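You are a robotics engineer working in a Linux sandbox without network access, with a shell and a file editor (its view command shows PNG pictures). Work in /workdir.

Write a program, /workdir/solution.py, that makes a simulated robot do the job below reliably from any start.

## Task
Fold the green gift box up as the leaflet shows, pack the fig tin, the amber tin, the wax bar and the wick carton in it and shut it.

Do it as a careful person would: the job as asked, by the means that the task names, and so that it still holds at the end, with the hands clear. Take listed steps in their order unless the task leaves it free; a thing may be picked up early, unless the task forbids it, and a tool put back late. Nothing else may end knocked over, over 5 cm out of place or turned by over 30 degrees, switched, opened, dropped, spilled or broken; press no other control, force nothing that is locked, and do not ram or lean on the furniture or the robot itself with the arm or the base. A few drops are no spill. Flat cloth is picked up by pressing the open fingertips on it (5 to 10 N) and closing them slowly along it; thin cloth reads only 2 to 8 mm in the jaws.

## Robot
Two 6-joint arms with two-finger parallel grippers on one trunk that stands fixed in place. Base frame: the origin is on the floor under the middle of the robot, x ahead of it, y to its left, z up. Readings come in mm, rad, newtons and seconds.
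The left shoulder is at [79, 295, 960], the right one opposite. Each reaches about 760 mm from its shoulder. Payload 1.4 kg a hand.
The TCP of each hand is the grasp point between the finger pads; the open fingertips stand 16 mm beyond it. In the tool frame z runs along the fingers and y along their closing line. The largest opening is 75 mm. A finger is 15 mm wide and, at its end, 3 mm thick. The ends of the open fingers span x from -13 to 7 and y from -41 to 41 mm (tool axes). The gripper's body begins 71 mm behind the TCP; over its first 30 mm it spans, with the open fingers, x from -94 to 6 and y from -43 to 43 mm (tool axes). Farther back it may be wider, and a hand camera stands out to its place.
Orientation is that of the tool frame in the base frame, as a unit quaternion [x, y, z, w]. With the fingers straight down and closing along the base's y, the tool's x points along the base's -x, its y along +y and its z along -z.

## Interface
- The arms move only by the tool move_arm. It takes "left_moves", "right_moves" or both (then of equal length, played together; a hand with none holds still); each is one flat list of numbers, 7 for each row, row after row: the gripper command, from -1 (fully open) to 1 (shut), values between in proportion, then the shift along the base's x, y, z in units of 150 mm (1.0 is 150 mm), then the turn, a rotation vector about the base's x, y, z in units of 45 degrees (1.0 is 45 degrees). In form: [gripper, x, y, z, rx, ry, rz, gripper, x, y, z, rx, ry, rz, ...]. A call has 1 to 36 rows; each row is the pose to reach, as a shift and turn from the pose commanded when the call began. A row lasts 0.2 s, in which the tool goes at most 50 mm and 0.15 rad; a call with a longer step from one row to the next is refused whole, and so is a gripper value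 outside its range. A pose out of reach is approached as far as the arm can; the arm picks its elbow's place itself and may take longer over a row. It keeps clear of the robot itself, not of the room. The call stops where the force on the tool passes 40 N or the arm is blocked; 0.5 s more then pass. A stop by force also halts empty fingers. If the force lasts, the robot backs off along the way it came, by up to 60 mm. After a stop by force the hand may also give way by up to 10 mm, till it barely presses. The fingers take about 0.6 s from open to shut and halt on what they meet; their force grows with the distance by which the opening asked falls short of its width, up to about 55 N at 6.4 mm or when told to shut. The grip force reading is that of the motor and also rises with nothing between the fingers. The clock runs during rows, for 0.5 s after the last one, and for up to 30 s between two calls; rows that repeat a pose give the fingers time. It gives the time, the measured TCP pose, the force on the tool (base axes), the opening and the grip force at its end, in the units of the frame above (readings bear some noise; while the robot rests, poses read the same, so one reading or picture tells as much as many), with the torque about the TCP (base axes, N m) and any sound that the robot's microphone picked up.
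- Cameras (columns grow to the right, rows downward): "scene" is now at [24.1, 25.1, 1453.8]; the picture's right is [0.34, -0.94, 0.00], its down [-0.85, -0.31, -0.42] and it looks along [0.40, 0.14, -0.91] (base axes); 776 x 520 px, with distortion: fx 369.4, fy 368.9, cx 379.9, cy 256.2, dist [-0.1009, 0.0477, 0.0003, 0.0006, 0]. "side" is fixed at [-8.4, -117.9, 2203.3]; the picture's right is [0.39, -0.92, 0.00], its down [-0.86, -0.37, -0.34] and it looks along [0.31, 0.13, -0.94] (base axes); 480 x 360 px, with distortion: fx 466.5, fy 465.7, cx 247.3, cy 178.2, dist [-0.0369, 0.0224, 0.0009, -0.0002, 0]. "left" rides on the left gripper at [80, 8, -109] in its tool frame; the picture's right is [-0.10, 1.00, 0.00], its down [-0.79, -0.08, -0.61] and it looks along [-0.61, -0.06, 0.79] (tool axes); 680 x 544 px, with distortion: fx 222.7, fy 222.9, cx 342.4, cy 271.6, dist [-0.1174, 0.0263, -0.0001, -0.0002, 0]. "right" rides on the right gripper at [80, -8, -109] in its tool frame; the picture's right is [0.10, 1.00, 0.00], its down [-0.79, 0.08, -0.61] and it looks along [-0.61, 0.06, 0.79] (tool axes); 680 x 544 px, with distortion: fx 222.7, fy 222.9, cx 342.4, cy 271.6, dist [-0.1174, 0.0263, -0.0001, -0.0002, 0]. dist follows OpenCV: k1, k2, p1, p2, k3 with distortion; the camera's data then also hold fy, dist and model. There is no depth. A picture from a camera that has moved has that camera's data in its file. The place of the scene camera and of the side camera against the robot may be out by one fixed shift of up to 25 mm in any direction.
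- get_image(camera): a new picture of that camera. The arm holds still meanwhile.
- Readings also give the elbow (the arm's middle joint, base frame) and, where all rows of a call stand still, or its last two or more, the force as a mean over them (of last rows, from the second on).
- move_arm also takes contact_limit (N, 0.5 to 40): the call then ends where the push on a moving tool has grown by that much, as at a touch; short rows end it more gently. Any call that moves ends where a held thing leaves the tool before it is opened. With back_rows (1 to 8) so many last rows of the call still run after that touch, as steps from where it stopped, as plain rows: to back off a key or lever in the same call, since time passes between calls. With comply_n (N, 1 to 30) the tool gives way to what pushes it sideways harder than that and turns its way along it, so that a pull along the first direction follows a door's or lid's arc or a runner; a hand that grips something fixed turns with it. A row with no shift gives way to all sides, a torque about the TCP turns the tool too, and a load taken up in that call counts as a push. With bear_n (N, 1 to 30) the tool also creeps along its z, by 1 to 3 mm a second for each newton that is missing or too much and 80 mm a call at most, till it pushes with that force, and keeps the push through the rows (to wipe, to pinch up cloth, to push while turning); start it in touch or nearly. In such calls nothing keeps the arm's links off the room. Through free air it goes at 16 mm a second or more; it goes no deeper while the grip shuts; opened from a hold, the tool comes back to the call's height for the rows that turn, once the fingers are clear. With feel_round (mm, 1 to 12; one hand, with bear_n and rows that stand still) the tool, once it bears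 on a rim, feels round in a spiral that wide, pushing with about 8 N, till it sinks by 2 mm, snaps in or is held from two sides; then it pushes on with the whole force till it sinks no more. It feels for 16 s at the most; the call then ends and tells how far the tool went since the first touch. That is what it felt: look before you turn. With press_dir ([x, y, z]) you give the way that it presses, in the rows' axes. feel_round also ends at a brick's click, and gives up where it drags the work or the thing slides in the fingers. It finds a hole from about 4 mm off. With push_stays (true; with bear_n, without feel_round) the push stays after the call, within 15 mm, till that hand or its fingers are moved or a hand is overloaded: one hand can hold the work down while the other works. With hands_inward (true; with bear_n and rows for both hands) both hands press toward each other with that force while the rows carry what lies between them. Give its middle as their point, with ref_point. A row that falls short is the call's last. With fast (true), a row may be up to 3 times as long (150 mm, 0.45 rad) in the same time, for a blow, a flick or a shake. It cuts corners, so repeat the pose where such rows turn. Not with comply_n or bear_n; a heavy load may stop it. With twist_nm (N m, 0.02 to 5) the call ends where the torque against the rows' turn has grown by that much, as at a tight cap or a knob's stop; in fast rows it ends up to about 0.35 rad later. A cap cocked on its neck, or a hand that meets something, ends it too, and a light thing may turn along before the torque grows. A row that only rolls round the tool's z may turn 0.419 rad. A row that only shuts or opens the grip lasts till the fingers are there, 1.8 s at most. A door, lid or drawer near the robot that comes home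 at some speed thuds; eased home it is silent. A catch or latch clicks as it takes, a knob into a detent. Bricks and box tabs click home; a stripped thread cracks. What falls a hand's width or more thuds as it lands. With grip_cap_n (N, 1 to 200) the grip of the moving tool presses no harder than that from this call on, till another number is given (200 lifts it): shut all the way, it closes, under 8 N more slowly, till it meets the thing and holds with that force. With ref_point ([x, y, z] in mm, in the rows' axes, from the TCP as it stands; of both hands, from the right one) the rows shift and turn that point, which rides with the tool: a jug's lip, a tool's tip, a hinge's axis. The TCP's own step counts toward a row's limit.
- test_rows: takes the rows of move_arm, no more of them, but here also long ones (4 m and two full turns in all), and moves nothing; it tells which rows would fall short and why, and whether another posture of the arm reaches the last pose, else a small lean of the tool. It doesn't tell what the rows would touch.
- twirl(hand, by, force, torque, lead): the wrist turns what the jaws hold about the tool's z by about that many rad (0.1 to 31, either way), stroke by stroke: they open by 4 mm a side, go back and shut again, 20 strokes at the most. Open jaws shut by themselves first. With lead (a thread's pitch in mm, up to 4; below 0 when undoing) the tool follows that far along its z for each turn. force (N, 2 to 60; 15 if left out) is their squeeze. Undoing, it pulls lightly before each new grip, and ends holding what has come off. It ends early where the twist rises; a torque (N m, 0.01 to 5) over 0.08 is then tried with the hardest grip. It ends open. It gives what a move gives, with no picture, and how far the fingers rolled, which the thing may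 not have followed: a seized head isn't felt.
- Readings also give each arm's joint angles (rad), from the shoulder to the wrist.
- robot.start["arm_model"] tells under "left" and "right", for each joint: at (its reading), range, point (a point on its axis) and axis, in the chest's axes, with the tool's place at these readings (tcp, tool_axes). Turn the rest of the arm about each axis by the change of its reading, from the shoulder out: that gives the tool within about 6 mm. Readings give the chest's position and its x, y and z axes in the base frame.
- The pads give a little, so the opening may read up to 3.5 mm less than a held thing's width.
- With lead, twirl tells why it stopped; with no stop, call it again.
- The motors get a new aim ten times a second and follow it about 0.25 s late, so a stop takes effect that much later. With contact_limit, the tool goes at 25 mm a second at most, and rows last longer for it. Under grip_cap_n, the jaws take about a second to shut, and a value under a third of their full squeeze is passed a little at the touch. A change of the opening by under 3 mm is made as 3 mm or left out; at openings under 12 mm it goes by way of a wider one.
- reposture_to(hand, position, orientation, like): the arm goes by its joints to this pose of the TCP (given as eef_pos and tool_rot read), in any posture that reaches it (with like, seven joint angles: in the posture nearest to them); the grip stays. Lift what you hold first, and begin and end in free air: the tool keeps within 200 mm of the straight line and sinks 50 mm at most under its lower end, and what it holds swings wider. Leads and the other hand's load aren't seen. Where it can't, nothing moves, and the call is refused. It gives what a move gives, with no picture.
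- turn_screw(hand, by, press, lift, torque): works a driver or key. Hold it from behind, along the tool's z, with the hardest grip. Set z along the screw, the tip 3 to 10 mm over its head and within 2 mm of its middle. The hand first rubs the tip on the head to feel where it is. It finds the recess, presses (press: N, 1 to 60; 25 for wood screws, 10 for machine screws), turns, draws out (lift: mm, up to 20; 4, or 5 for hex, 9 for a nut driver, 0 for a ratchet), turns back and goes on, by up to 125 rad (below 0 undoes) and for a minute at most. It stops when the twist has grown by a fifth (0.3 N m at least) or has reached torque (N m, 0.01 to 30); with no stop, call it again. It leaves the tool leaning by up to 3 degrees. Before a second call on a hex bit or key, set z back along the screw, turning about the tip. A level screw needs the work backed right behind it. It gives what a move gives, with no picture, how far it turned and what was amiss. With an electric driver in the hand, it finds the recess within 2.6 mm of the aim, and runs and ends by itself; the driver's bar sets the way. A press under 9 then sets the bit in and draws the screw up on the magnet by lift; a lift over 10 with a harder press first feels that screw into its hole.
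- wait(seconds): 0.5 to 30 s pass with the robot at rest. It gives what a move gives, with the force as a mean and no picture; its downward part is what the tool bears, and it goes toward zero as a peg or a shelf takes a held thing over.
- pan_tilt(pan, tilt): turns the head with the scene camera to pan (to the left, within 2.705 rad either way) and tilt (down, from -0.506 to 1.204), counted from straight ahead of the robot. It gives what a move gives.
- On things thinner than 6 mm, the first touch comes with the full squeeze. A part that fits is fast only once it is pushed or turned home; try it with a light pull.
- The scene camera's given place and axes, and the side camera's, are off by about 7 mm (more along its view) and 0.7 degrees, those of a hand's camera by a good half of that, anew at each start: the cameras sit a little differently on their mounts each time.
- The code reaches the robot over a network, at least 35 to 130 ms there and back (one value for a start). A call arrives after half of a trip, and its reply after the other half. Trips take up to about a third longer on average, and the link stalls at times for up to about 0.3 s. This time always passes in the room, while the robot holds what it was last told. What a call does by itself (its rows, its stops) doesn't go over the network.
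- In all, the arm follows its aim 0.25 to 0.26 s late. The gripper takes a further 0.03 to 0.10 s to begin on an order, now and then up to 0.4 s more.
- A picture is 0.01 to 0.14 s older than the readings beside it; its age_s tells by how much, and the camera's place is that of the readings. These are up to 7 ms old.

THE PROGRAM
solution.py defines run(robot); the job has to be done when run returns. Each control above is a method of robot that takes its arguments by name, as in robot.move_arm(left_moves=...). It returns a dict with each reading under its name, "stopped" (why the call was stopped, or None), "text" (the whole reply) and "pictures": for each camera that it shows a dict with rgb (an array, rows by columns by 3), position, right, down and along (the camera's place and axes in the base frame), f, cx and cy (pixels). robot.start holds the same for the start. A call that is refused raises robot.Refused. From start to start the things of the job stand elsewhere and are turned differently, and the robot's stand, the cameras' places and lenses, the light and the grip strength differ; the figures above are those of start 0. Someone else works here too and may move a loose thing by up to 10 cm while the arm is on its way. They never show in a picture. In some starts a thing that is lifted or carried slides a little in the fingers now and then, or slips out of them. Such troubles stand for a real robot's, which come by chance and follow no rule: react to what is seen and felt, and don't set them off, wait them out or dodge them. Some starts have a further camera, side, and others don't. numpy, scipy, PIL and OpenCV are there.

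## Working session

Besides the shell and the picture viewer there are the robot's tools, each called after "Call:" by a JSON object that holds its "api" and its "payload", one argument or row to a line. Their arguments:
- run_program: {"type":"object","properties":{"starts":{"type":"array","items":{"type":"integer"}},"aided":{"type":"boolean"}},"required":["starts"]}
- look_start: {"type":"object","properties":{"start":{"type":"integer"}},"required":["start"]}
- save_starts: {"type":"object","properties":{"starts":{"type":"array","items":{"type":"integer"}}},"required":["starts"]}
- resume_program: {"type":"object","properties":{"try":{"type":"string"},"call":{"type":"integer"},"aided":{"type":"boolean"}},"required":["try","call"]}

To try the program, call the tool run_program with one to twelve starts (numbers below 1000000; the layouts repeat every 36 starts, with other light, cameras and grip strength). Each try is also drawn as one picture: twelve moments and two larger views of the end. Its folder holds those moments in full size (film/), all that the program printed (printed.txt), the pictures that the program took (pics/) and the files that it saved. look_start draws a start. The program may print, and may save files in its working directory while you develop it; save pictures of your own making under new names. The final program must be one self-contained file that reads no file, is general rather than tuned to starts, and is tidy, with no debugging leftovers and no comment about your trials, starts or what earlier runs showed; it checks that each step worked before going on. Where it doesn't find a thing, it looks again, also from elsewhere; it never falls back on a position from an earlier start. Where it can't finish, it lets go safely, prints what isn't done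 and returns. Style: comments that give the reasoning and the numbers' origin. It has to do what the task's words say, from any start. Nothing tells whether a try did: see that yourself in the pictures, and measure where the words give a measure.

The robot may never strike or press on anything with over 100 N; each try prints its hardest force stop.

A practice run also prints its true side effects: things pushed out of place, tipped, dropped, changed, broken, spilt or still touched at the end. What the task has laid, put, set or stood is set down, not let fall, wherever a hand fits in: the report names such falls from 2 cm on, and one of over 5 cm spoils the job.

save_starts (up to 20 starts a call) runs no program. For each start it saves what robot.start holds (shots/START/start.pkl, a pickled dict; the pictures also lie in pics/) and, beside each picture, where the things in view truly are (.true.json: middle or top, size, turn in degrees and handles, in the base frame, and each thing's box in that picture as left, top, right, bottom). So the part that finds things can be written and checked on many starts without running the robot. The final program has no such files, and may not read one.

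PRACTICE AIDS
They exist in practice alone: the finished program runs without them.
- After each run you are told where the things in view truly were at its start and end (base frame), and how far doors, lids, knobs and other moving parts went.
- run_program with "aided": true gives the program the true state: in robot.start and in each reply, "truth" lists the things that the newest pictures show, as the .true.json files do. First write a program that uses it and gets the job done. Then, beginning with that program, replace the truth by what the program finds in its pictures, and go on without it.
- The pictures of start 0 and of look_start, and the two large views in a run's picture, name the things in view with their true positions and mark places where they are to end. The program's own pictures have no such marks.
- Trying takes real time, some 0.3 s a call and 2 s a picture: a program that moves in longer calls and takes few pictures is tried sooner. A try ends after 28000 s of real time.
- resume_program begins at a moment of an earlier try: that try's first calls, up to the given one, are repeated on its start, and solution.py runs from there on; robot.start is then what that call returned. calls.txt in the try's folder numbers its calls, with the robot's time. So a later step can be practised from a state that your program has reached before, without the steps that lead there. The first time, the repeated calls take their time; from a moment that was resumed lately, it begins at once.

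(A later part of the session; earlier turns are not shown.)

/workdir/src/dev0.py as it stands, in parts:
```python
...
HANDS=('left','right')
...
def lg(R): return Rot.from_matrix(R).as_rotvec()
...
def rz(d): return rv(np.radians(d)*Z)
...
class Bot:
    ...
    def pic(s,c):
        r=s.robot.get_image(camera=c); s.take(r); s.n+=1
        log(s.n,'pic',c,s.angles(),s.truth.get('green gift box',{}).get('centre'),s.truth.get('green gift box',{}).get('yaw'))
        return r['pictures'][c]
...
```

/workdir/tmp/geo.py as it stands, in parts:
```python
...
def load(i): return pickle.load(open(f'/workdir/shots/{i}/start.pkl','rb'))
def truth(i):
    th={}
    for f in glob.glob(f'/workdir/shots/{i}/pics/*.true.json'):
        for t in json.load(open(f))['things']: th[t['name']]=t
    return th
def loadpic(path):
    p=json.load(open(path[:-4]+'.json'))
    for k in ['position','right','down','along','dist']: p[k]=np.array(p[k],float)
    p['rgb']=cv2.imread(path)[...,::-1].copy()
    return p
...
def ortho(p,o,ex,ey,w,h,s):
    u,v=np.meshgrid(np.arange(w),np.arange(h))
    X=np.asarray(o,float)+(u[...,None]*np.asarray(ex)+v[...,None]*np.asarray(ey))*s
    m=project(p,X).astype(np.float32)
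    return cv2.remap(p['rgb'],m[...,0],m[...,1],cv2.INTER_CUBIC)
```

View /workdir/tmp/a.png

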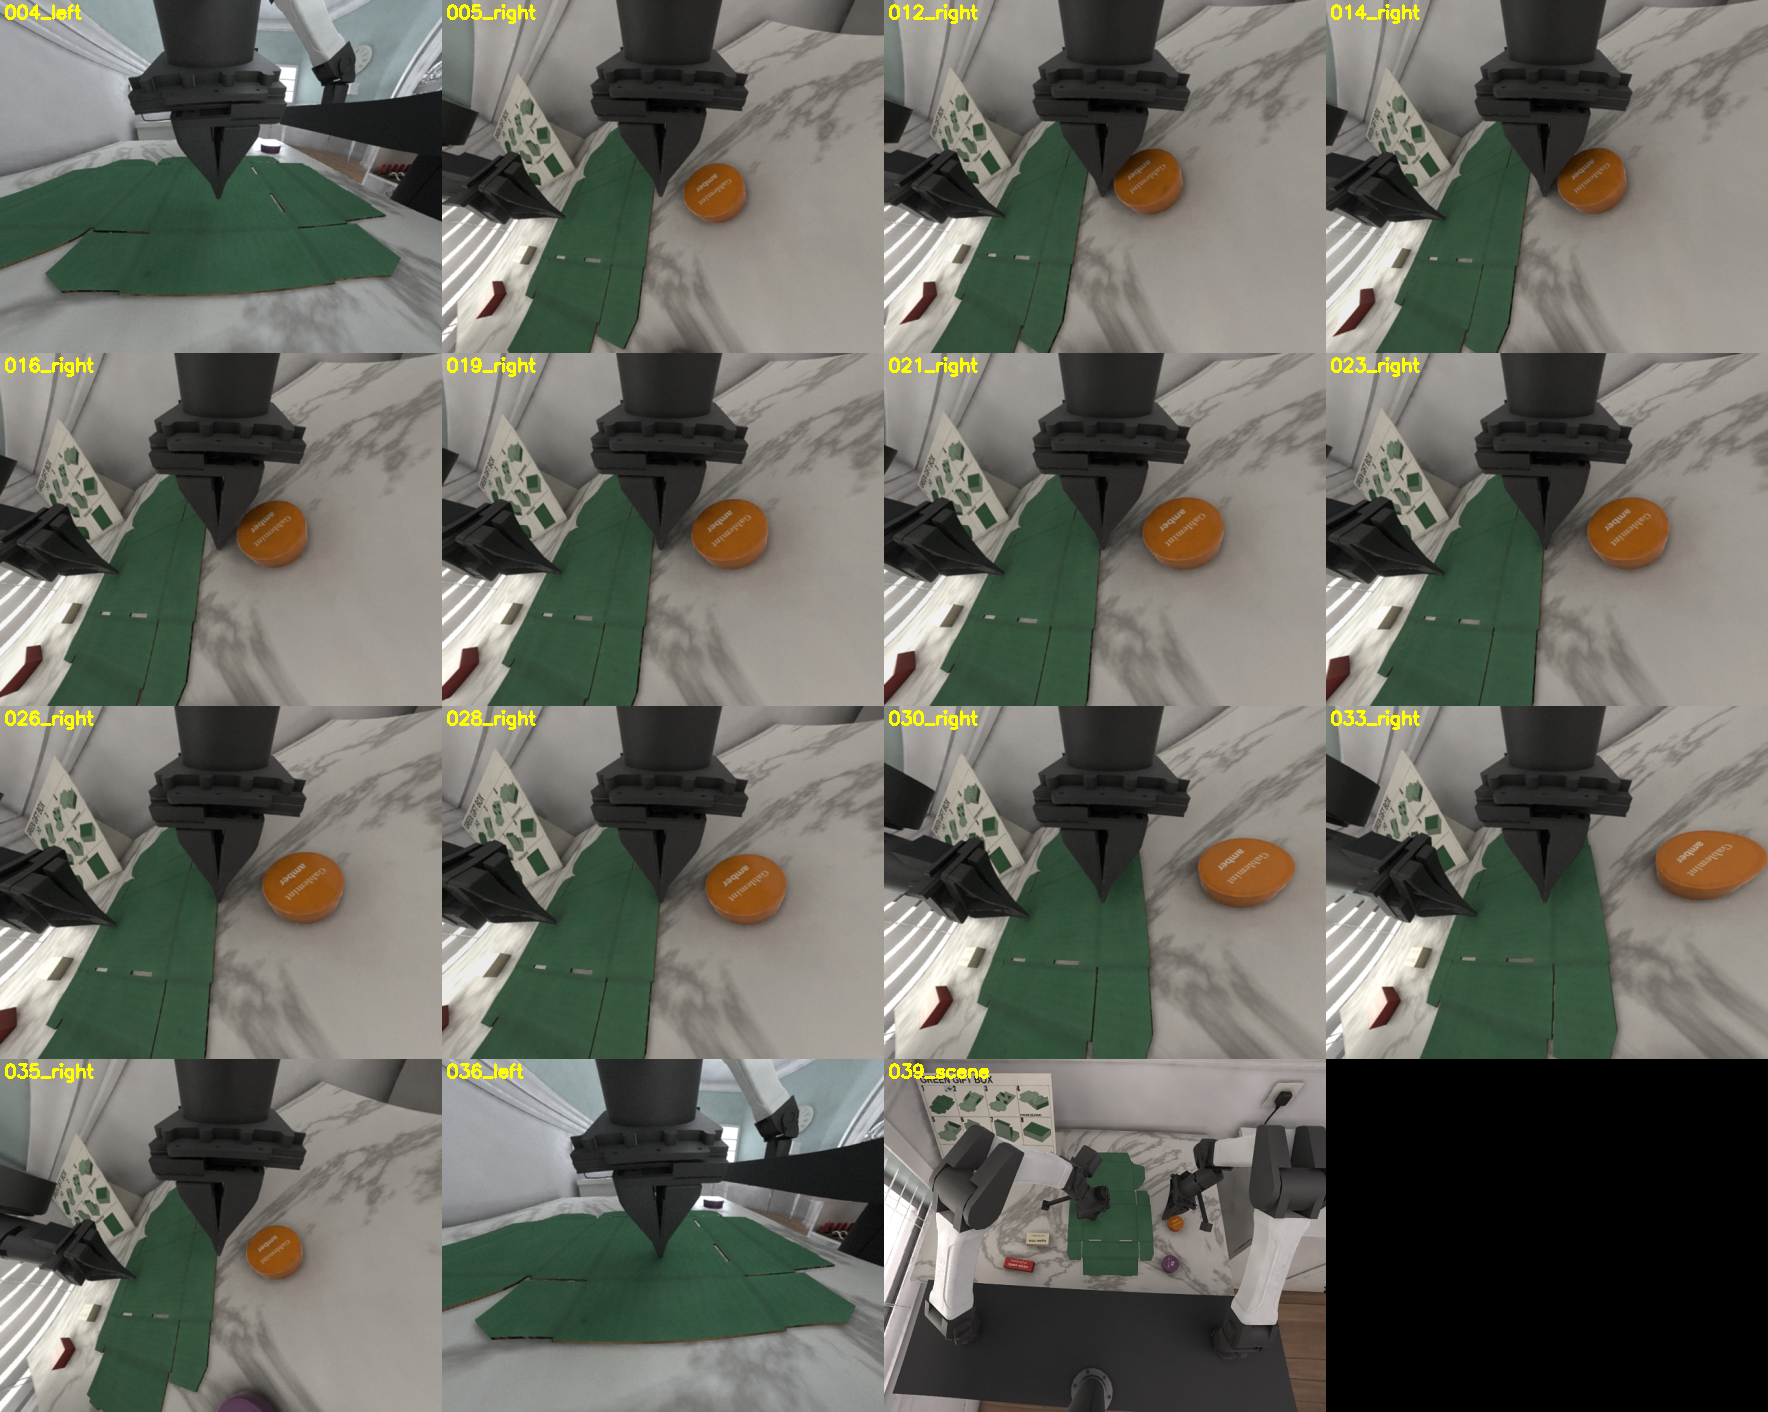

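```bash
cd /workdir; cat > src/vis0.py <<'E'
CARD=1.5
def _both(half): return half+[(u,-v) for u,v in half[::-1]]
def _mirror(poly): return [(u,-v) for u,v in poly[::-1]]
_SIDE=[(-62.7,86.2),(62.7,86.2),(62.7,135.1),(-62.7,135.1)]
_FEAR=[(-121,87.8),(-62.7,87.8),(-62.7,133.6),(-104,133.6),(-121,126)]
_BEAR=[(62.7,88.2),(116,88.2),(116,126),(99,133.6),(62.7,133.6)]
_WING=[(120,82.1),(231,82.1),(215,122),(168,122),(137,106),(125,93)]
PANELS={
 'base':(None,(0,0),(0,0),[(-65.5,-86.2),(65.5,-86.2),(65.5,86.2),(-65.5,86.2)]),
 'ls':('base',(0,86.2),(1,0),_SIDE),'rs':('base',(0,-86.2),(-1,0),_mirror(_SIDE)),
 'lfe':('ls',(-62.7,0),(0,1),_FEAR),'rfe':('rs',(-62.7,0),(0,1),_mirror(_FEAR)),
 'lbe':('ls',(62.7,0),(0,-1),_BEAR),'rbe':('rs',(62.7,0),(0,-1),_mirror(_BEAR)),
 'fw':('base',(-65.5,0),(0,1),[(-114.1,-86.2),(-65.5,-86.2),(-65.5,86.2),(-114.1,86.2)]),
 'wt':('fw',(-114.1,0),(0,1),[(-120,-83.5),(-114.1,-83.5),(-114.1,83.5),(-120,83.5)]),
 'iw':('wt',(-120,0),(0,1),[(-166,-81),(-120,-83.5),(-120,83.5),(-166,81),(-166,65),(-168,63),(-168,31),(-166,29),(-166,-29),(-168,-31),(-168,-63),(-166,-65)]),
 'bw':('base',(65.5,0),(0,-1),[(65.5,-84.5),(114,-84.5),(114,84.5),(65.5,84.5)]),
 'l':('bw',(114,0),(0,-1),[(114,-82.1),(237.2,-82.1),(237.2,82.1),(114,82.1)]),
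 'llw':('l',(0,82.1),(1,0),_WING),'rlw':('l',(0,-82.1),(-1,0),_mirror(_WING)),
 'lf':('l',(237.2,0),(0,-1),[(237.2,-77),(277.3,-65.5),(277.3,65.5),(237.2,77)]),
}
def project(p,X):
    X=np.asarray(X,float)-p['position']
    z=np.maximum(X@p['along'],1e-3); x=X@p['right']/z; y=X@p['down']/z
    k1,k2,p1,p2,k3=p['dist']; r2=np.minimum(x*x+y*y,9)
    s=1+k1*r2+k2*r2*r2+k3*r2**3
    xd=x*s+2*p1*x*y+p2*(r2+2*x*x); yd=y*s+p1*(r2+2*y*y)+2*p2*x*y
    return np.stack([p['f']*xd+p['cx'],p['fy']*yd+p['cy']],-1)
def frames(ang):
    F={'base':(np.eye(3),np.zeros(3))}
    for n,(par,pt,ax,_) in PANELS.items():
        if par is None: continue
        R0,t0=F[par]; R=cv2.Rodrigues(np.radians(ang.get(n,0.))*np.array([*ax,0.]))[0]; p=np.array([*pt,0.])
        F[n]=(R0@R,R0@(p-R@p)+t0)
    return F
def inpoly(poly,q):
    poly=np.asarray(poly,float); a=poly; b=np.roll(poly,-1,0)
    x=q[:,0,None]; y=q[:,1,None]
    with np.errstate(all='ignore'):
        c=((a[:,1]>y)!=(b[:,1]>y))&(x<(b[:,0]-a[:,0])*(y-a[:,1])/(b[:,1]-a[:,1])+a[:,0])
    return c.sum(1)%2==1
def _edges(step=4.):
    out=[]
    for n,(_,_,_,poly) in PANELS.items():
        poly=np.array(poly,float)
        for k,(a,b) in enumerate(zip(poly,np.roll(poly,-1,0))):
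            L=np.linalg.norm(b-a)
            if L<5: continue
            t=(b-a)/L; m=max(1,int((L-3)/step))
            for s in (np.arange(m)+.5)/m*(L-3)+1.5: out.append((n,a+s*t,t,k))
    return np.array([o[0] for o in out]),np.array([[*o[1],0] for o in out]),np.array([[*o[2],0] for o in out]),np.array([o[3] for o in out])
E_NAME,E_PT,E_TAN,E_IDX=_edges()
def hits(F,eye,X,skip=None):
    """Whether the rays from eye through X meet a panel: before X, and anywhere."""
    d=X-eye; before=np.zeros(len(X),bool); anyw=before.copy()
    for n,(R,t) in F.items():
        e=(eye-t)@R; dl=d@R
        with np.errstate(all='ignore'): s=-e[2]/dl[:,2]
        ok=inpoly(PANELS[n][3],e[:2]+dl[:,:2]*s[:,None])&(s>0)
        if skip is not None: ok&=skip!=n
        anyw|=ok; before|=ok&((1-s)*np.linalg.norm(d,axis=1)>2)
    return before,anyw
def greenness(rgb):
    f=rgb.astype(np.float32); s=f[::4,::4].reshape(-1,3); m=s.mean(1)
    ok=(m>np.percentile(m,60))&(s.max(1)<245)&(np.ptp(s,axis=1)<0.3*m)
    w=np.median(s[ok]/m[ok,None],axis=0); f=cv2.GaussianBlur(f/w.astype(np.float32),(0,0),0.7)
    return f
def fit(pic,R,t,ang,free=(),reach=(30,14,6,3,3),sig=(15,4),debug=None):
    """R,t: blank to base frame as the picture's data have it."""
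    f=greenness(pic['rgb']); H,W=f.shape[:2]; ang=dict(ang); R0,t0,ang0=R.copy(),t.copy(),dict(ang)
    eye0=pic['position']
    for L in reach:
        F=frames(ang); eye=(eye0-t)@R
        P=E_PT.copy(); Xb=np.zeros_like(P); Tb=Xb.copy(); Nb=Xb.copy(); cosv=np.zeros(len(P))
        for n,(Rn,tn) in F.items():
            k=E_NAME==n; e=(eye-tn)@Rn; P[k,2]=np.sign(e[2])*CARD/2
            Xb[k]=P[k]@Rn.T+tn; Tb[k]=E_TAN[k]@Rn.T; Nb[k]=np.cross(E_TAN[k],[0,0,1.])@Rn.T
        Xw=Xb@R.T+t; uv=project(pic,Xw); tu=project(pic,Xw+Tb@R.T)-uv; nu=project(pic,Xw+Nb@R.T)-uv
        nn=np.stack([tu[:,1],-tu[:,0]],1)/np.maximum(np.linalg.norm(tu,axis=1),1e-9)[:,None]
        sc=(nn*nu).sum(1); nn*=np.sign(sc)[:,None]; sc=np.abs(sc)
        dist=np.linalg.norm(Xw-eye0,axis=1); pix=dist/pic['f']
        ok=(uv[:,0]>4)&(uv[:,0]<W-5)&(uv[:,1]>4)&(uv[:,1]<H-5)&((Xw-eye0)@pic['along']>0.4*dist)&(sc*pix>0.12)
        ok&=~hits(F,eye,Xb,E_NAME)[0]
        for px in (1.5,3.5): ok&=~hits(F,eye,Xb+Nb*(px/np.maximum(sc,0.05))[:,None])[1]
        k=np.where(ok)[0]
        if len(k)<10: return None
        s=np.arange(-L-3,L+3.1,0.5); m=(uv[k,None]+nn[k,None]*s[None,:,None]).astype(np.float32)
        pr=cv2.remap(f,m[...,0],m[...,1],cv2.INTER_LINEAR,borderMode=cv2.BORDER_REPLICATE)
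        d=pr[...,1]-pr[...,0]; g=d/(pr[...,1]+pr[...,0]+10); br=pr.mean(2)
        def side(a): return (a[:,:-12]+a[:,1:-11]+a[:,2:-10])/3,(a[:,10:-2]+a[:,11:-1]+a[:,12:])/3
        gi,go=side(g); bi,bo=side(br); ss=s[6:-6]
        grad=(d[:,4:-8]+d[:,5:-7]-d[:,7:-5]-d[:,8:-4])/(bi+10)
        score=grad*((gi>0.14)&(go<0.09)&(bo>1.15*bi))*np.exp(-0.5*(ss/L)**2)
        j=score.argmax(1); good=(score.max(1)>0.05)&(j>0)&(j<len(ss)-1); i=np.where(good)[0]; j=j[good]
        a,b,c=grad[i,j-1],grad[i,j],grad[i,j+1]
        off=ss[j]+0.5*np.clip(0.5*(a-c)/np.minimum(a-2*b+c,-1e-6),-1,1)
        seen=len(k); k=k[good]; tgt=uv[k]+nn[k]*off[:,None]; nk=nn[k]; names=E_NAME[k]; Pk=P[k]
        if len(k)<10: return None
        def res(x):
            a=dict(ang); a.update({n:ang[n]+x[6+i] for i,n in enumerate(free)}); Fx=frames(a) if free else F; Xk=np.zeros_like(Pk)
            for n in set(names): Xk[names==n]=Pk[names==n]@Fx[n][0].T+Fx[n][1]
            Rx=cv2.Rodrigues(np.radians(x[3:6]))[0]; tx=Rx@(t-eye0)+eye0+x[:3]; Rx=Rx@R
            r=((project(pic,Xk@Rx.T+tx)-tgt)*nk).sum(1)
            dR=Rx@R0.T
            return r,np.r_[(tx-eye0-dR@(t0-eye0))/sig[0],np.degrees(cv2.Rodrigues(dR)[0].ravel())/sig[1],[(a[n]-ang0[n])/25 for n in free]],Rx,tx,a
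        x=np.zeros(6+len(free)); cs=max(0.7,L/5)
        for it in range(4):
            r,pri=res(x)[:2]; w=1/np.sqrt(1+(r/(cs*(3 if it==0 else 1)))**2)/cs/2
            J=np.stack([(np.r_[(q:=res(x+0.01*e))[0]*w,q[1]]-np.r_[r*w,pri])/0.01 for e in np.eye(len(x))],1)
            x-=np.linalg.solve(J.T@J,J.T@np.r_[r*w,pri])
        r,_,R,t,ang=res(x)
    if debug is not None: debug.update(k=k,r=r,tgt=tgt,uv=uv[ok],n=nk,sc=sc[k],sd=np.sqrt(np.diag(np.linalg.inv(J.T@J))))
    return R,t,ang,int((np.abs(r)<1.2).sum()),seen
def draw(pic,R,t,ang,sc=2):
    im=cv2.resize(np.clip(pic['rgb']*1.5,0,255).astype(np.uint8),None,fx=sc,fy=sc,interpolation=cv2.INTER_CUBIC)
    for n,(Rn,tn) in frames(ang).items():
        poly=np.array(PANELS[n][3],float); e=(((pic['position']-t)@R)-tn)@Rn
        pts=np.vstack([np.linspace(a,b,8) for a,b in zip(poly,np.roll(poly,-1,0))])
        X=(np.c_[pts,np.full(len(pts),np.sign(e[2])*CARD/2)]@Rn.T+tn)@R.T+t
        uv=np.clip((project(pic,X)+.5)*sc-.5,-5000,5000)
        cv2.polylines(im,[(uv*16).astype(np.int32)],True,(255,0,255),1,cv2.LINE_AA,4)
    return im
E
cat > tmp/lib.py <<'E'
import os,sys; sys.path.insert(0,'/workdir/tmp'); os.chdir('/workdir/tmp')
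from geo import *
exec(open('/workdir/src/dev0.py').read()); exec(open('/workdir/src/vis0.py').read())
os.chdir('/workdir')
E
python3 - <<'E'
exec(open('/workdir/tmp/lib.py').read())
import time
R0=rz(2.2); t0=np.array([398,-27.3,740.75]); ims=[]
for f in sorted(glob.glob('runs/00[45]_start13/pics/0*.png')):
    if '/000' in f and '005' in f: continue
    p=loadpic(f); T=time.time(); dbg={}
    o=fit(p,R0,t0,{},debug=dbg)
    if o is None: print(f,None); continue
    R,t,_,n,m=o
    dR=R0@R.T; eye=dR@(p['position']-t)+t0
    Rc=np.c_[p['right'],p['down'],p['along']]
    tp=p['position']+148*p['along']
    print(f[5:8],f[-13:-4],n,m,'cam true-read',eye-p['position'],np.degrees(lg(dR)),'tip',dR@(tp-t)+t0-tp,'rms %.2f'%np.median(np.abs(dbg['r'])),'%.2fs'%(time.time()-T))
    if '005' in f[:9] and f[-12:-4] in ('004_left','19_right','28_right','39_scene'): ims.append(draw(p,R,t,{},1.3)[:676,:884])
cv2.imwrite('tmp/a.png',np.vstack([np.hstack(ims[:2]),np.hstack(ims[2:])])[...,::-1])
E
```

```text
004 /000_left 258 313 cam true-read [14.6  0.4  2.1] [1.1 2.9 2.4] tip [ 9.   6.3 -2.5] rms 0.27 0.08s
004 000_right 266 312 cam true-read [10.8 -2.5 -1.3] [-1.6  1.5 -0.1] tip [ 7.8 -5.9 -3.8] rms 0.26 0.08s
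004 000_scene 294 307 cam true-read [ 15.2 -13.9  14. ] [-0.2  0.6 -0.2] tip [ 13.7 -14.5  13.3] rms 0.16 0.07s
004 /000_side 271 307 cam true-read [ 7.9 -1.1 12. ] [-0.9  0.1 -0.1] tip [ 7.6 -3.4 11.8] rms 0.17 0.07s
004 /003_left 174 259 cam true-read [12.1 -2.7  0.6] [0.2 2.9 2.3] tip [ 6.4  1.3 -3.9] rms 0.25 0.07s
004 004_right 181 255 cam true-read [ 9.   0.8 -2.3] [-0.   1.8 -0.1] tip [ 5.3  0.6 -5.2] rms 0.19 0.07s
004 /006_left 199 259 cam true-read [12.5 -2.6  1.3] [0.3 2.9 2.2] tip [ 6.8  1.4 -3.2] rms 0.24 0.07s
004 008_right 204 255 cam true-read [ 9.1  0.9 -1.3] [-0.1  1.8 -0. ] tip [ 5.4  0.6 -4.1] rms 0.18 0.07s
004 /010_left 220 258 cam true-read [12.9 -2.7  2.2] [0.4 2.9 2.2] tip [ 7.2  1.4 -2.3] rms 0.21 0.07s
004 011_right 240 255 cam true-read [ 9.2  1.2 -1.8] [-0.2  1.8  0. ] tip [ 5.6  0.9 -4.6] rms 0.20 0.07s
004 /013_left 246 258 cam true-read [12.8 -2.8  2. ] [0.4 2.9 2.1] tip [ 7.1  1.2 -2.5] rms 0.22 0.07s
004 014_right 242 255 cam true-read [ 9.2  1.2 -1.8] [-0.2  1.7  0.1] tip [ 5.6  1.  -4.6] rms 0.21 0.07s
004 /018_left 301 315 cam true-read [-6.2 -2.1 -1.4] [-0.1  4.3  1.7] tip [-3.5 -2.3 -0.7] rms 0.23 0.07s
004 019_scene 199 307 cam true-read [10.9 -7.6 12.2] [-0.6  0.3 -0.2] tip [10.1 -9.3 11.8] rms 0.22 0.07s
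004 /021_left 303 315 cam true-read [-6.1 -2.  -1.4] [-0.1  4.3  1.6] tip [-3.4 -2.2 -0.7] rms 0.24 0.07s
004 /024_left 300 315 cam true-read [-5.4 -1.9 -1.4] [-0.1  4.4  1.6] tip [-2.8 -2.1 -0.6] rms 0.21 0.07s
004 /026_left 299 315 cam true-read [-5.9 -1.9 -1.3] [-0.1  4.3  1.7] tip [-3.2 -2.2 -0.7] rms 0.23 0.07s
004 /028_left 299 315 cam true-read [-5.4 -1.9 -1.3] [-0.1  4.3  1.6] tip [-2.8 -2.1 -0.6] rms 0.19 0.08s
005 /004_left 211 300 cam true-read [-4.3  4.1 -1.2] [1.4 3.4 2.5] tip [-1.8  5.5 -4.5] rms 0.24 0.07s
005 005_right 169 278 cam true-read [ 8.1  3.1 -1.7] [-0.5  1.9 -0.1] tip [ 5.2  2.2 -5.2] rms 0.12 0.07s
005 012_right 163 270 cam true-read [ 7.8  3.6 -1.7] [-0.4  1.9 -0.4] tip [ 5.2  2.3 -5.2] rms 0.16 0.07s
005 014_right 161 267 cam true-read [ 8.2  0.7 -0.7] [-0.6  1.9 -0.6] tip [ 5.8 -1.1 -4.4] rms 0.14 0.07s
005 016_right 152 262 cam true-read [ 6.4  0.7 -1.8] [-0.6  1.8 -0.9] tip [ 4.4 -1.7 -5.3] rms 0.18 0.07s
005 019_right 145 258 cam true-read [ 6.9  0.3 -2.2] [-0.6  1.8 -0.8] tip [ 4.9 -2.  -5.8] rms 0.14 0.06s
005 021_right 139 257 cam true-read [ 7.9 -0.5 -1.7] [-0.8  1.8 -0.7] tip [ 5.8 -2.9 -5.5] rms 0.18 0.06s
005 023_right 140 256 cam true-read [ 7.7 -1.4 -1.9] [-0.9  1.8 -0.8] tip [ 5.8 -4.1 -5.7] rms 0.19 0.06s
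005 026_right 143 257 cam true-read [ 8.4 -1.1 -2.5] [-0.9  1.8 -0.7] tip [ 6.1 -3.8 -6.5] rms 0.20 0.07s
005 028_right 137 258 cam true-read [ 8.2 -1.3 -3.7] [-1.   1.8 -0.6] tip [ 5.8 -4.  -7.7] rms 0.19 0.06s
005 030_right 145 273 cam true-read [ 9.  -1.  -4.7] [-0.7  1.9 -0.3] tip [ 6.1 -2.5 -8.5] rms 0.16 0.07s
005 033_right 143 279 cam true-read [ 9.7 -1.7 -5.4] [-0.7  2.  -0.3] tip [ 6.8 -3.4 -9.3] rms 0.12 0.07s
005 035_right 174 286 cam true-read [ 9.2  2.5 -2.3] [-0.5  1.8 -0.1] tip [ 6.3  1.5 -5.7] rms 0.17 0.07s
005 /036_left 199 297 cam true-read [-4.4  4.1  0. ] [1.4 3.4 2.6] tip [-1.7  5.5 -3.2] rms 0.22 0.07s
005 039_scene 243 307 cam true-read [ 13.6 -14.6  13.6] [-0.2  0.6  0.1] tip [ 12.2 -14.9  13. ] rms 0.17 0.07s
```

View /workdir/tmp/a.png

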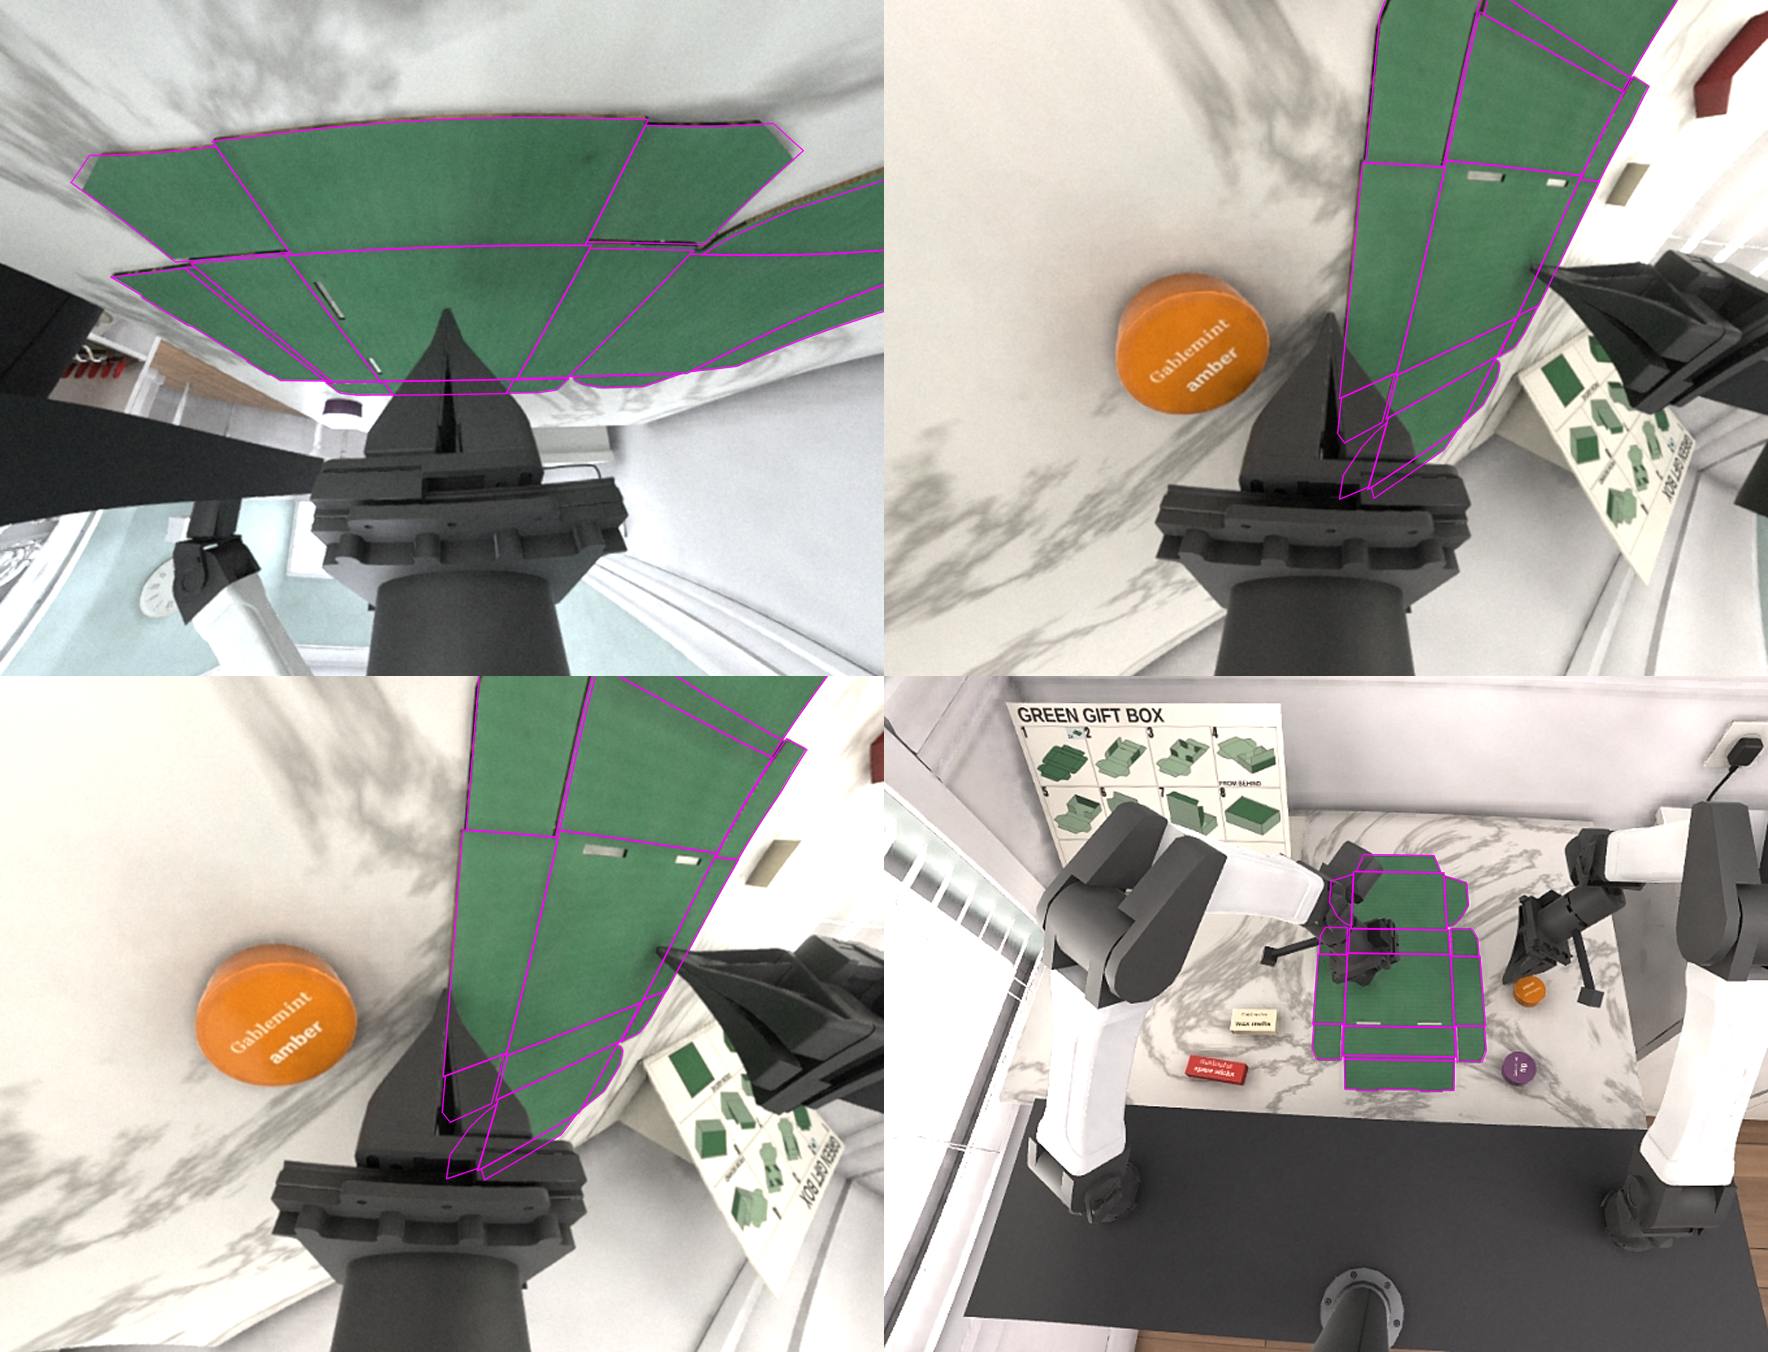

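```bash
cd /workdir; cat > tmp/outline.py <<'E'
exec(open('/workdir/tmp/lib.py').read())
def boxpose(th):
    b=th['green gift box']; a=b['yaw']+90
    if 'green gift box left front ear' in th and 'green gift box right front ear' in th:
        d=np.array(th['green gift box left front ear']['centre'][:2])-np.array(th['green gift box right front ear']['centre'][:2]); a=np.degrees(np.arctan2(d[1],d[0]))-90
    return rz(a),np.array([*b['centre'][:2],740.75])
items=[]
for i in range(36):
    s=load(i); R0,t0=boxpose(truth(i))
    for c in ('left','right','scene'): items.append((s['pictures'][c],R0,t0))
for pat,i in (('runs/00[45]_start13/pics/0*.png',13),('runs/003_start3/pics/0[12]*.png',3)):
    for f in sorted(glob.glob(pat)):
        if '/000' not in f: items.append((loadpic(f),*boxpose(truth(i))))
acc=np.zeros((len(E_PT),2)); S=np.zeros((930,580,3)); Wt=np.zeros((930,580,1)); scz=[]
for p,R0,t0 in items:
    dbg={}; o=fit(p,R0,t0,{},debug=dbg)
    if o is None or o[3]<130: continue
    R,t=o[:2]; k=dbg['k']; ok=np.abs(dbg['r']/dbg['sc'])<5
    w=dbg['sc']**2*ok; acc[k,0]+=-dbg['r']/dbg['sc']*w; acc[k,1]+=w
    u,v=np.meshgrid(np.arange(580),np.arange(930)); Xb=np.stack([285-v*.5,145-u*.5,0*u+.75],-1)@R.T+t
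    m=project(p,Xb).astype(np.float32); f=greenness(p['rgb']); im=cv2.remap(f,m[...,0],m[...,1],cv2.INTER_CUBIC)
    gx=np.gradient(m,axis=1); gy=np.gradient(m,axis=0); res=np.minimum(np.linalg.norm(gx,axis=2),np.linalg.norm(gy,axis=2))
    g=(im[...,1]-im[...,0])/(im[...,1]+im[...,0]+10); lvl=np.median(im[...,1][g>0.15]); im=im/lvl*100
    bad=cv2.dilate(cv2.erode(((g<0.1)&(im.mean(2)<100)).astype(np.uint8),np.ones((7,7))),np.ones((21,21)))
    w=(res**4*(1-bad)*((Xb-p['position'])@p['along']>0.45*np.linalg.norm(Xb-p['position'],axis=2)))[...,None]; S+=im*w; Wt+=w
for n in PANELS:
    for j in range(len(PANELS[n][3])):
        k=(E_NAME==n)&(E_IDX==j)&(acc[:,1]>1)
        if k.sum():
            d=acc[k,0]/acc[k,1]; print(n,PANELS[n][3][j],'%.1f %.1f %.1f'%(d[0],np.median(d),d[-1]),end=' | ')
im=np.clip(S/np.maximum(Wt,1e-9)*1.2,0,255).astype(np.uint8); im=cv2.resize(im,None,fx=2,fy=2,interpolation=cv2.INTER_CUBIC)
for n,(_,_,_,poly) in PANELS.items():
    q=np.array(poly,float); cv2.polylines(im,[(np.c_[(145-q[:,1])*4+.5,(285-q[:,0])*4+.5]*16).astype(np.int32)],True,(255,0,255),1,cv2.LINE_AA,4)
cv2.imwrite('tmp/a.png',np.rot90(im[:,:640],-1)[...,::-1])
E
python3 tmp/outline.py
```

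```text
ls (62.7, 86.2) 0.3 0.3 0.3 | ls (62.7, 135.1) -0.2 -0.1 -0.1 | rs (-62.7, -135.1) 0.1 -0.1 -0.5 | lfe (-121, 87.8) -2.2 -2.2 -2.2 | lfe (-62.7, 133.6) -0.1 -0.1 -0.2 | lfe (-104, 133.6) -1.1 -1.3 -1.5 | lfe (-121, 126) 0.1 0.2 -0.1 | rfe (-121, -126) -1.6 -1.5 -1.2 | rfe (-104, -133.6) -0.1 -0.0 0.0 | rfe (-62.7, -87.8) -2.4 -2.4 -2.4 | rfe (-121, -87.8) -0.1 0.3 0.0 | lbe (62.7, 88.2) -1.8 -1.9 -1.9 | lbe (116, 88.2) 0.6 1.5 0.9 | lbe (116, 126) -1.4 -1.1 -1.0 | lbe (99, 133.6) -0.4 -0.2 0.1 | rbe (62.7, -133.6) -0.1 -0.5 -0.7 | rbe (99, -133.6) -1.1 -1.1 -1.5 | rbe (116, -126) 1.0 1.7 0.8 | rbe (116, -88.2) -1.9 -1.8 -1.6 | fw (-114.1, 86.2) -0.2 -0.2 -0.2 | wt (-120, -83.5) 0.8 0.8 0.8 | wt (-114.1, 83.5) 0.7 0.7 0.7 | iw (-166, -81) 0.1 0.2 0.2 | iw (-120, 83.5) 0.4 0.3 0.2 | iw (-166, 81) -0.3 -0.3 -0.3 | iw (-168, 63) 0.1 0.2 0.1 | iw (-166, 29) -0.3 -0.3 -0.2 | iw (-168, -31) 0.1 0.2 0.2 | iw (-166, -65) -0.3 -0.3 -0.3 | l (114, -82.1) 0.5 0.6 -0.8 | l (237.2, -82.1) -0.5 0.4 -0.6 | l (237.2, 82.1) -0.4 0.6 0.7 | llw (231, 82.1) 0.7 0.3 0.3 | llw (215, 122) 0.4 0.7 0.7 | llw (168, 122) 1.2 1.4 0.5 | llw (137, 106) 0.2 0.2 0.2 | llw (125, 93) -0.7 -0.7 -0.8 | rlw (125, -93) 0.3 0.3 0.3 | rlw (137, -106) 0.5 1.5 1.3 | rlw (168, -122) 0.7 0.8 0.4 | rlw (215, -122) 0.2 0.4 1.0 | rlw (120, -82.1) -0.5 -0.5 -0.5 | lf (237.2, -77) 0.6 0.2 -0.4 | lf (277.3, -65.5) -0.5 -0.2 -0.6 | lf (277.3, 65.5) -0.5 0.1 0.5 | 
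```

View /workdir/tmp/a.png

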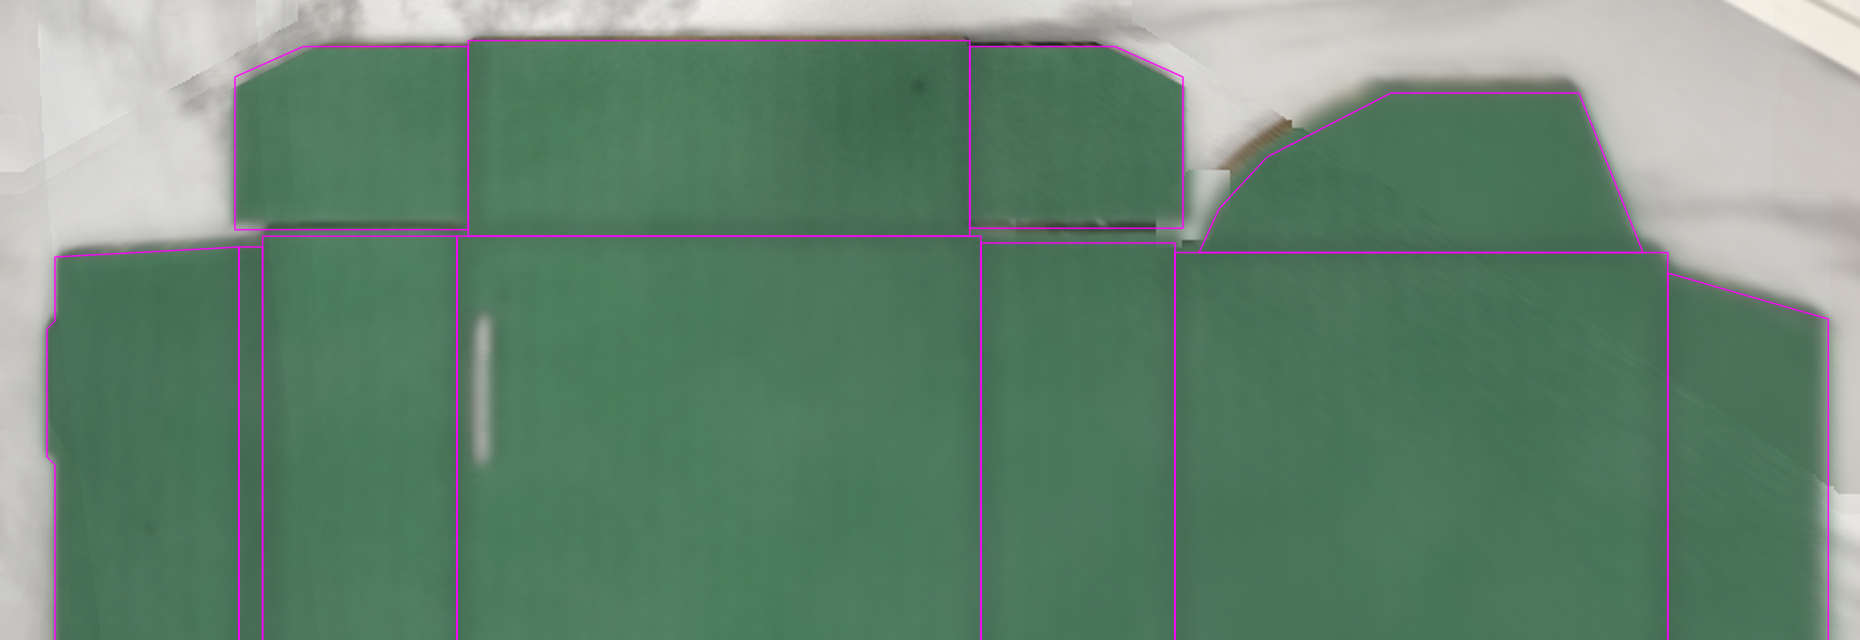

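```bash
cd /workdir; python3 - <<'E'
import re
s=open('src/vis0.py').read()
s=re.sub(r"_FEAR=.*","_FEAR=[(-121,90),(-62.7,90),(-62.7,133.5),(-103.5,133.5),(-121,124.2)]",s,1)
s=re.sub(r"_BEAR=.*","_BEAR=[(62.7,90),(117,90),(117,124.2),(99.5,133.4),(62.7,133.4)]",s,1)
s=re.sub(r"_WING=.*","_WING=[(120.5,82.1),(231.4,82.1),(215.3,122.7),(167,122.7),(150,115.5),(137,106.3),(125.5,93)]",s,1)
s=s.replace("[(-120,-83.5),(-114.1,-83.5),(-114.1,83.5),(-120,83.5)]","[(-120,-84),(-114.1,-84),(-114.1,84),(-120,84)]").replace("(-166,-81),(-120,-83.5),(-120,83.5),(-166,81),(-166,65)","(-165.8,-81.2),(-120,-84),(-120,84),(-165.8,81.2),(-165.8,65)").replace("(-166,29),(-166,-29)","(-165.8,29),(-165.8,-29)").replace("(-166,-65)","(-165.8,-65)")
open('src/vis0.py','w').write(s)
E
python3 - <<'E'
exec(open('/workdir/tmp/lib.py').read())
# mean picture of the fingers, projected on the tool's plane x=6 and on the plane of the inner face
np.set_printoptions(precision=3)
outs=[]
for h in HANDS:
    ims=[];C=[]
    for i in range(36):
        s=load(i); p=s['pictures'][h]; R=Rot.from_quat(s[h+'_tool_rot']).as_matrix(); t=np.array(s[h+'_eef_pos'])
        q=dict(p); q['position']=(p['position']-t)@R
        for k in ('right','down','along'): q[k]=p[k]@R
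        C.append(np.r_[q['position'],q['right'],q['down'],q['along'],p['f'],p['cx'],p['cy'],p['rgb'].shape[:2]])
        ims.append(ortho(q,[6,-75,30],[0,1,0],[0,0,-1],750,400,0.2).astype(float))
    print(np.mean(C,0),np.std(C,0),sep='\n')
    for im in (ims[13],np.median(ims,0)):
        im=np.clip(im*2,0,255).astype(np.uint8)
        for k in range(-70,71,10): cv2.line(im,(int((k+75)*5),0),(int((k+75)*5),400),(255,255,0) if k==0 else (0,120,255),1)
        for k in range(-40,30,10): cv2.line(im,(0,int((30-k)*5)),(750,int((30-k)*5)),(255,255,0) if k==0 else (0,120,255),1)
        outs.append(im)
cv2.imwrite('tmp/a.png',np.vstack([np.hstack(outs[:2]),np.hstack(outs[2:])])[...,::-1])
E
```

```text
[  79.822    7.777 -109.304   -0.097    0.995   -0.      -0.787   -0.077   -0.612   -0.609   -0.06     0.791  222.7    342.4    271.6    544.     680.   ]
[0.696 0.807 0.191 0.001 0.    0.001 0.001 0.001 0.001 0.001 0.001 0.001 0.    0.    0.    0.    0.   ]
[  80.036   -7.782 -109.8      0.097    0.995   -0.      -0.787    0.076   -0.612   -0.609    0.06     0.791  222.7    342.4    271.6    544.     680.   ]
[0.275 0.334 0.205 0.002 0.    0.001 0.001 0.001 0.001 0.001 0.001 0.001 0.    0.    0.    0.    0.   ]<stdin>:3: DeprecationWarning: 'count' is passed as positional argument
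<stdin>:4: DeprecationWarning: 'count' is passed as positional argument
<stdin>:5: DeprecationWarning: 'count' is passed as positional argument
```

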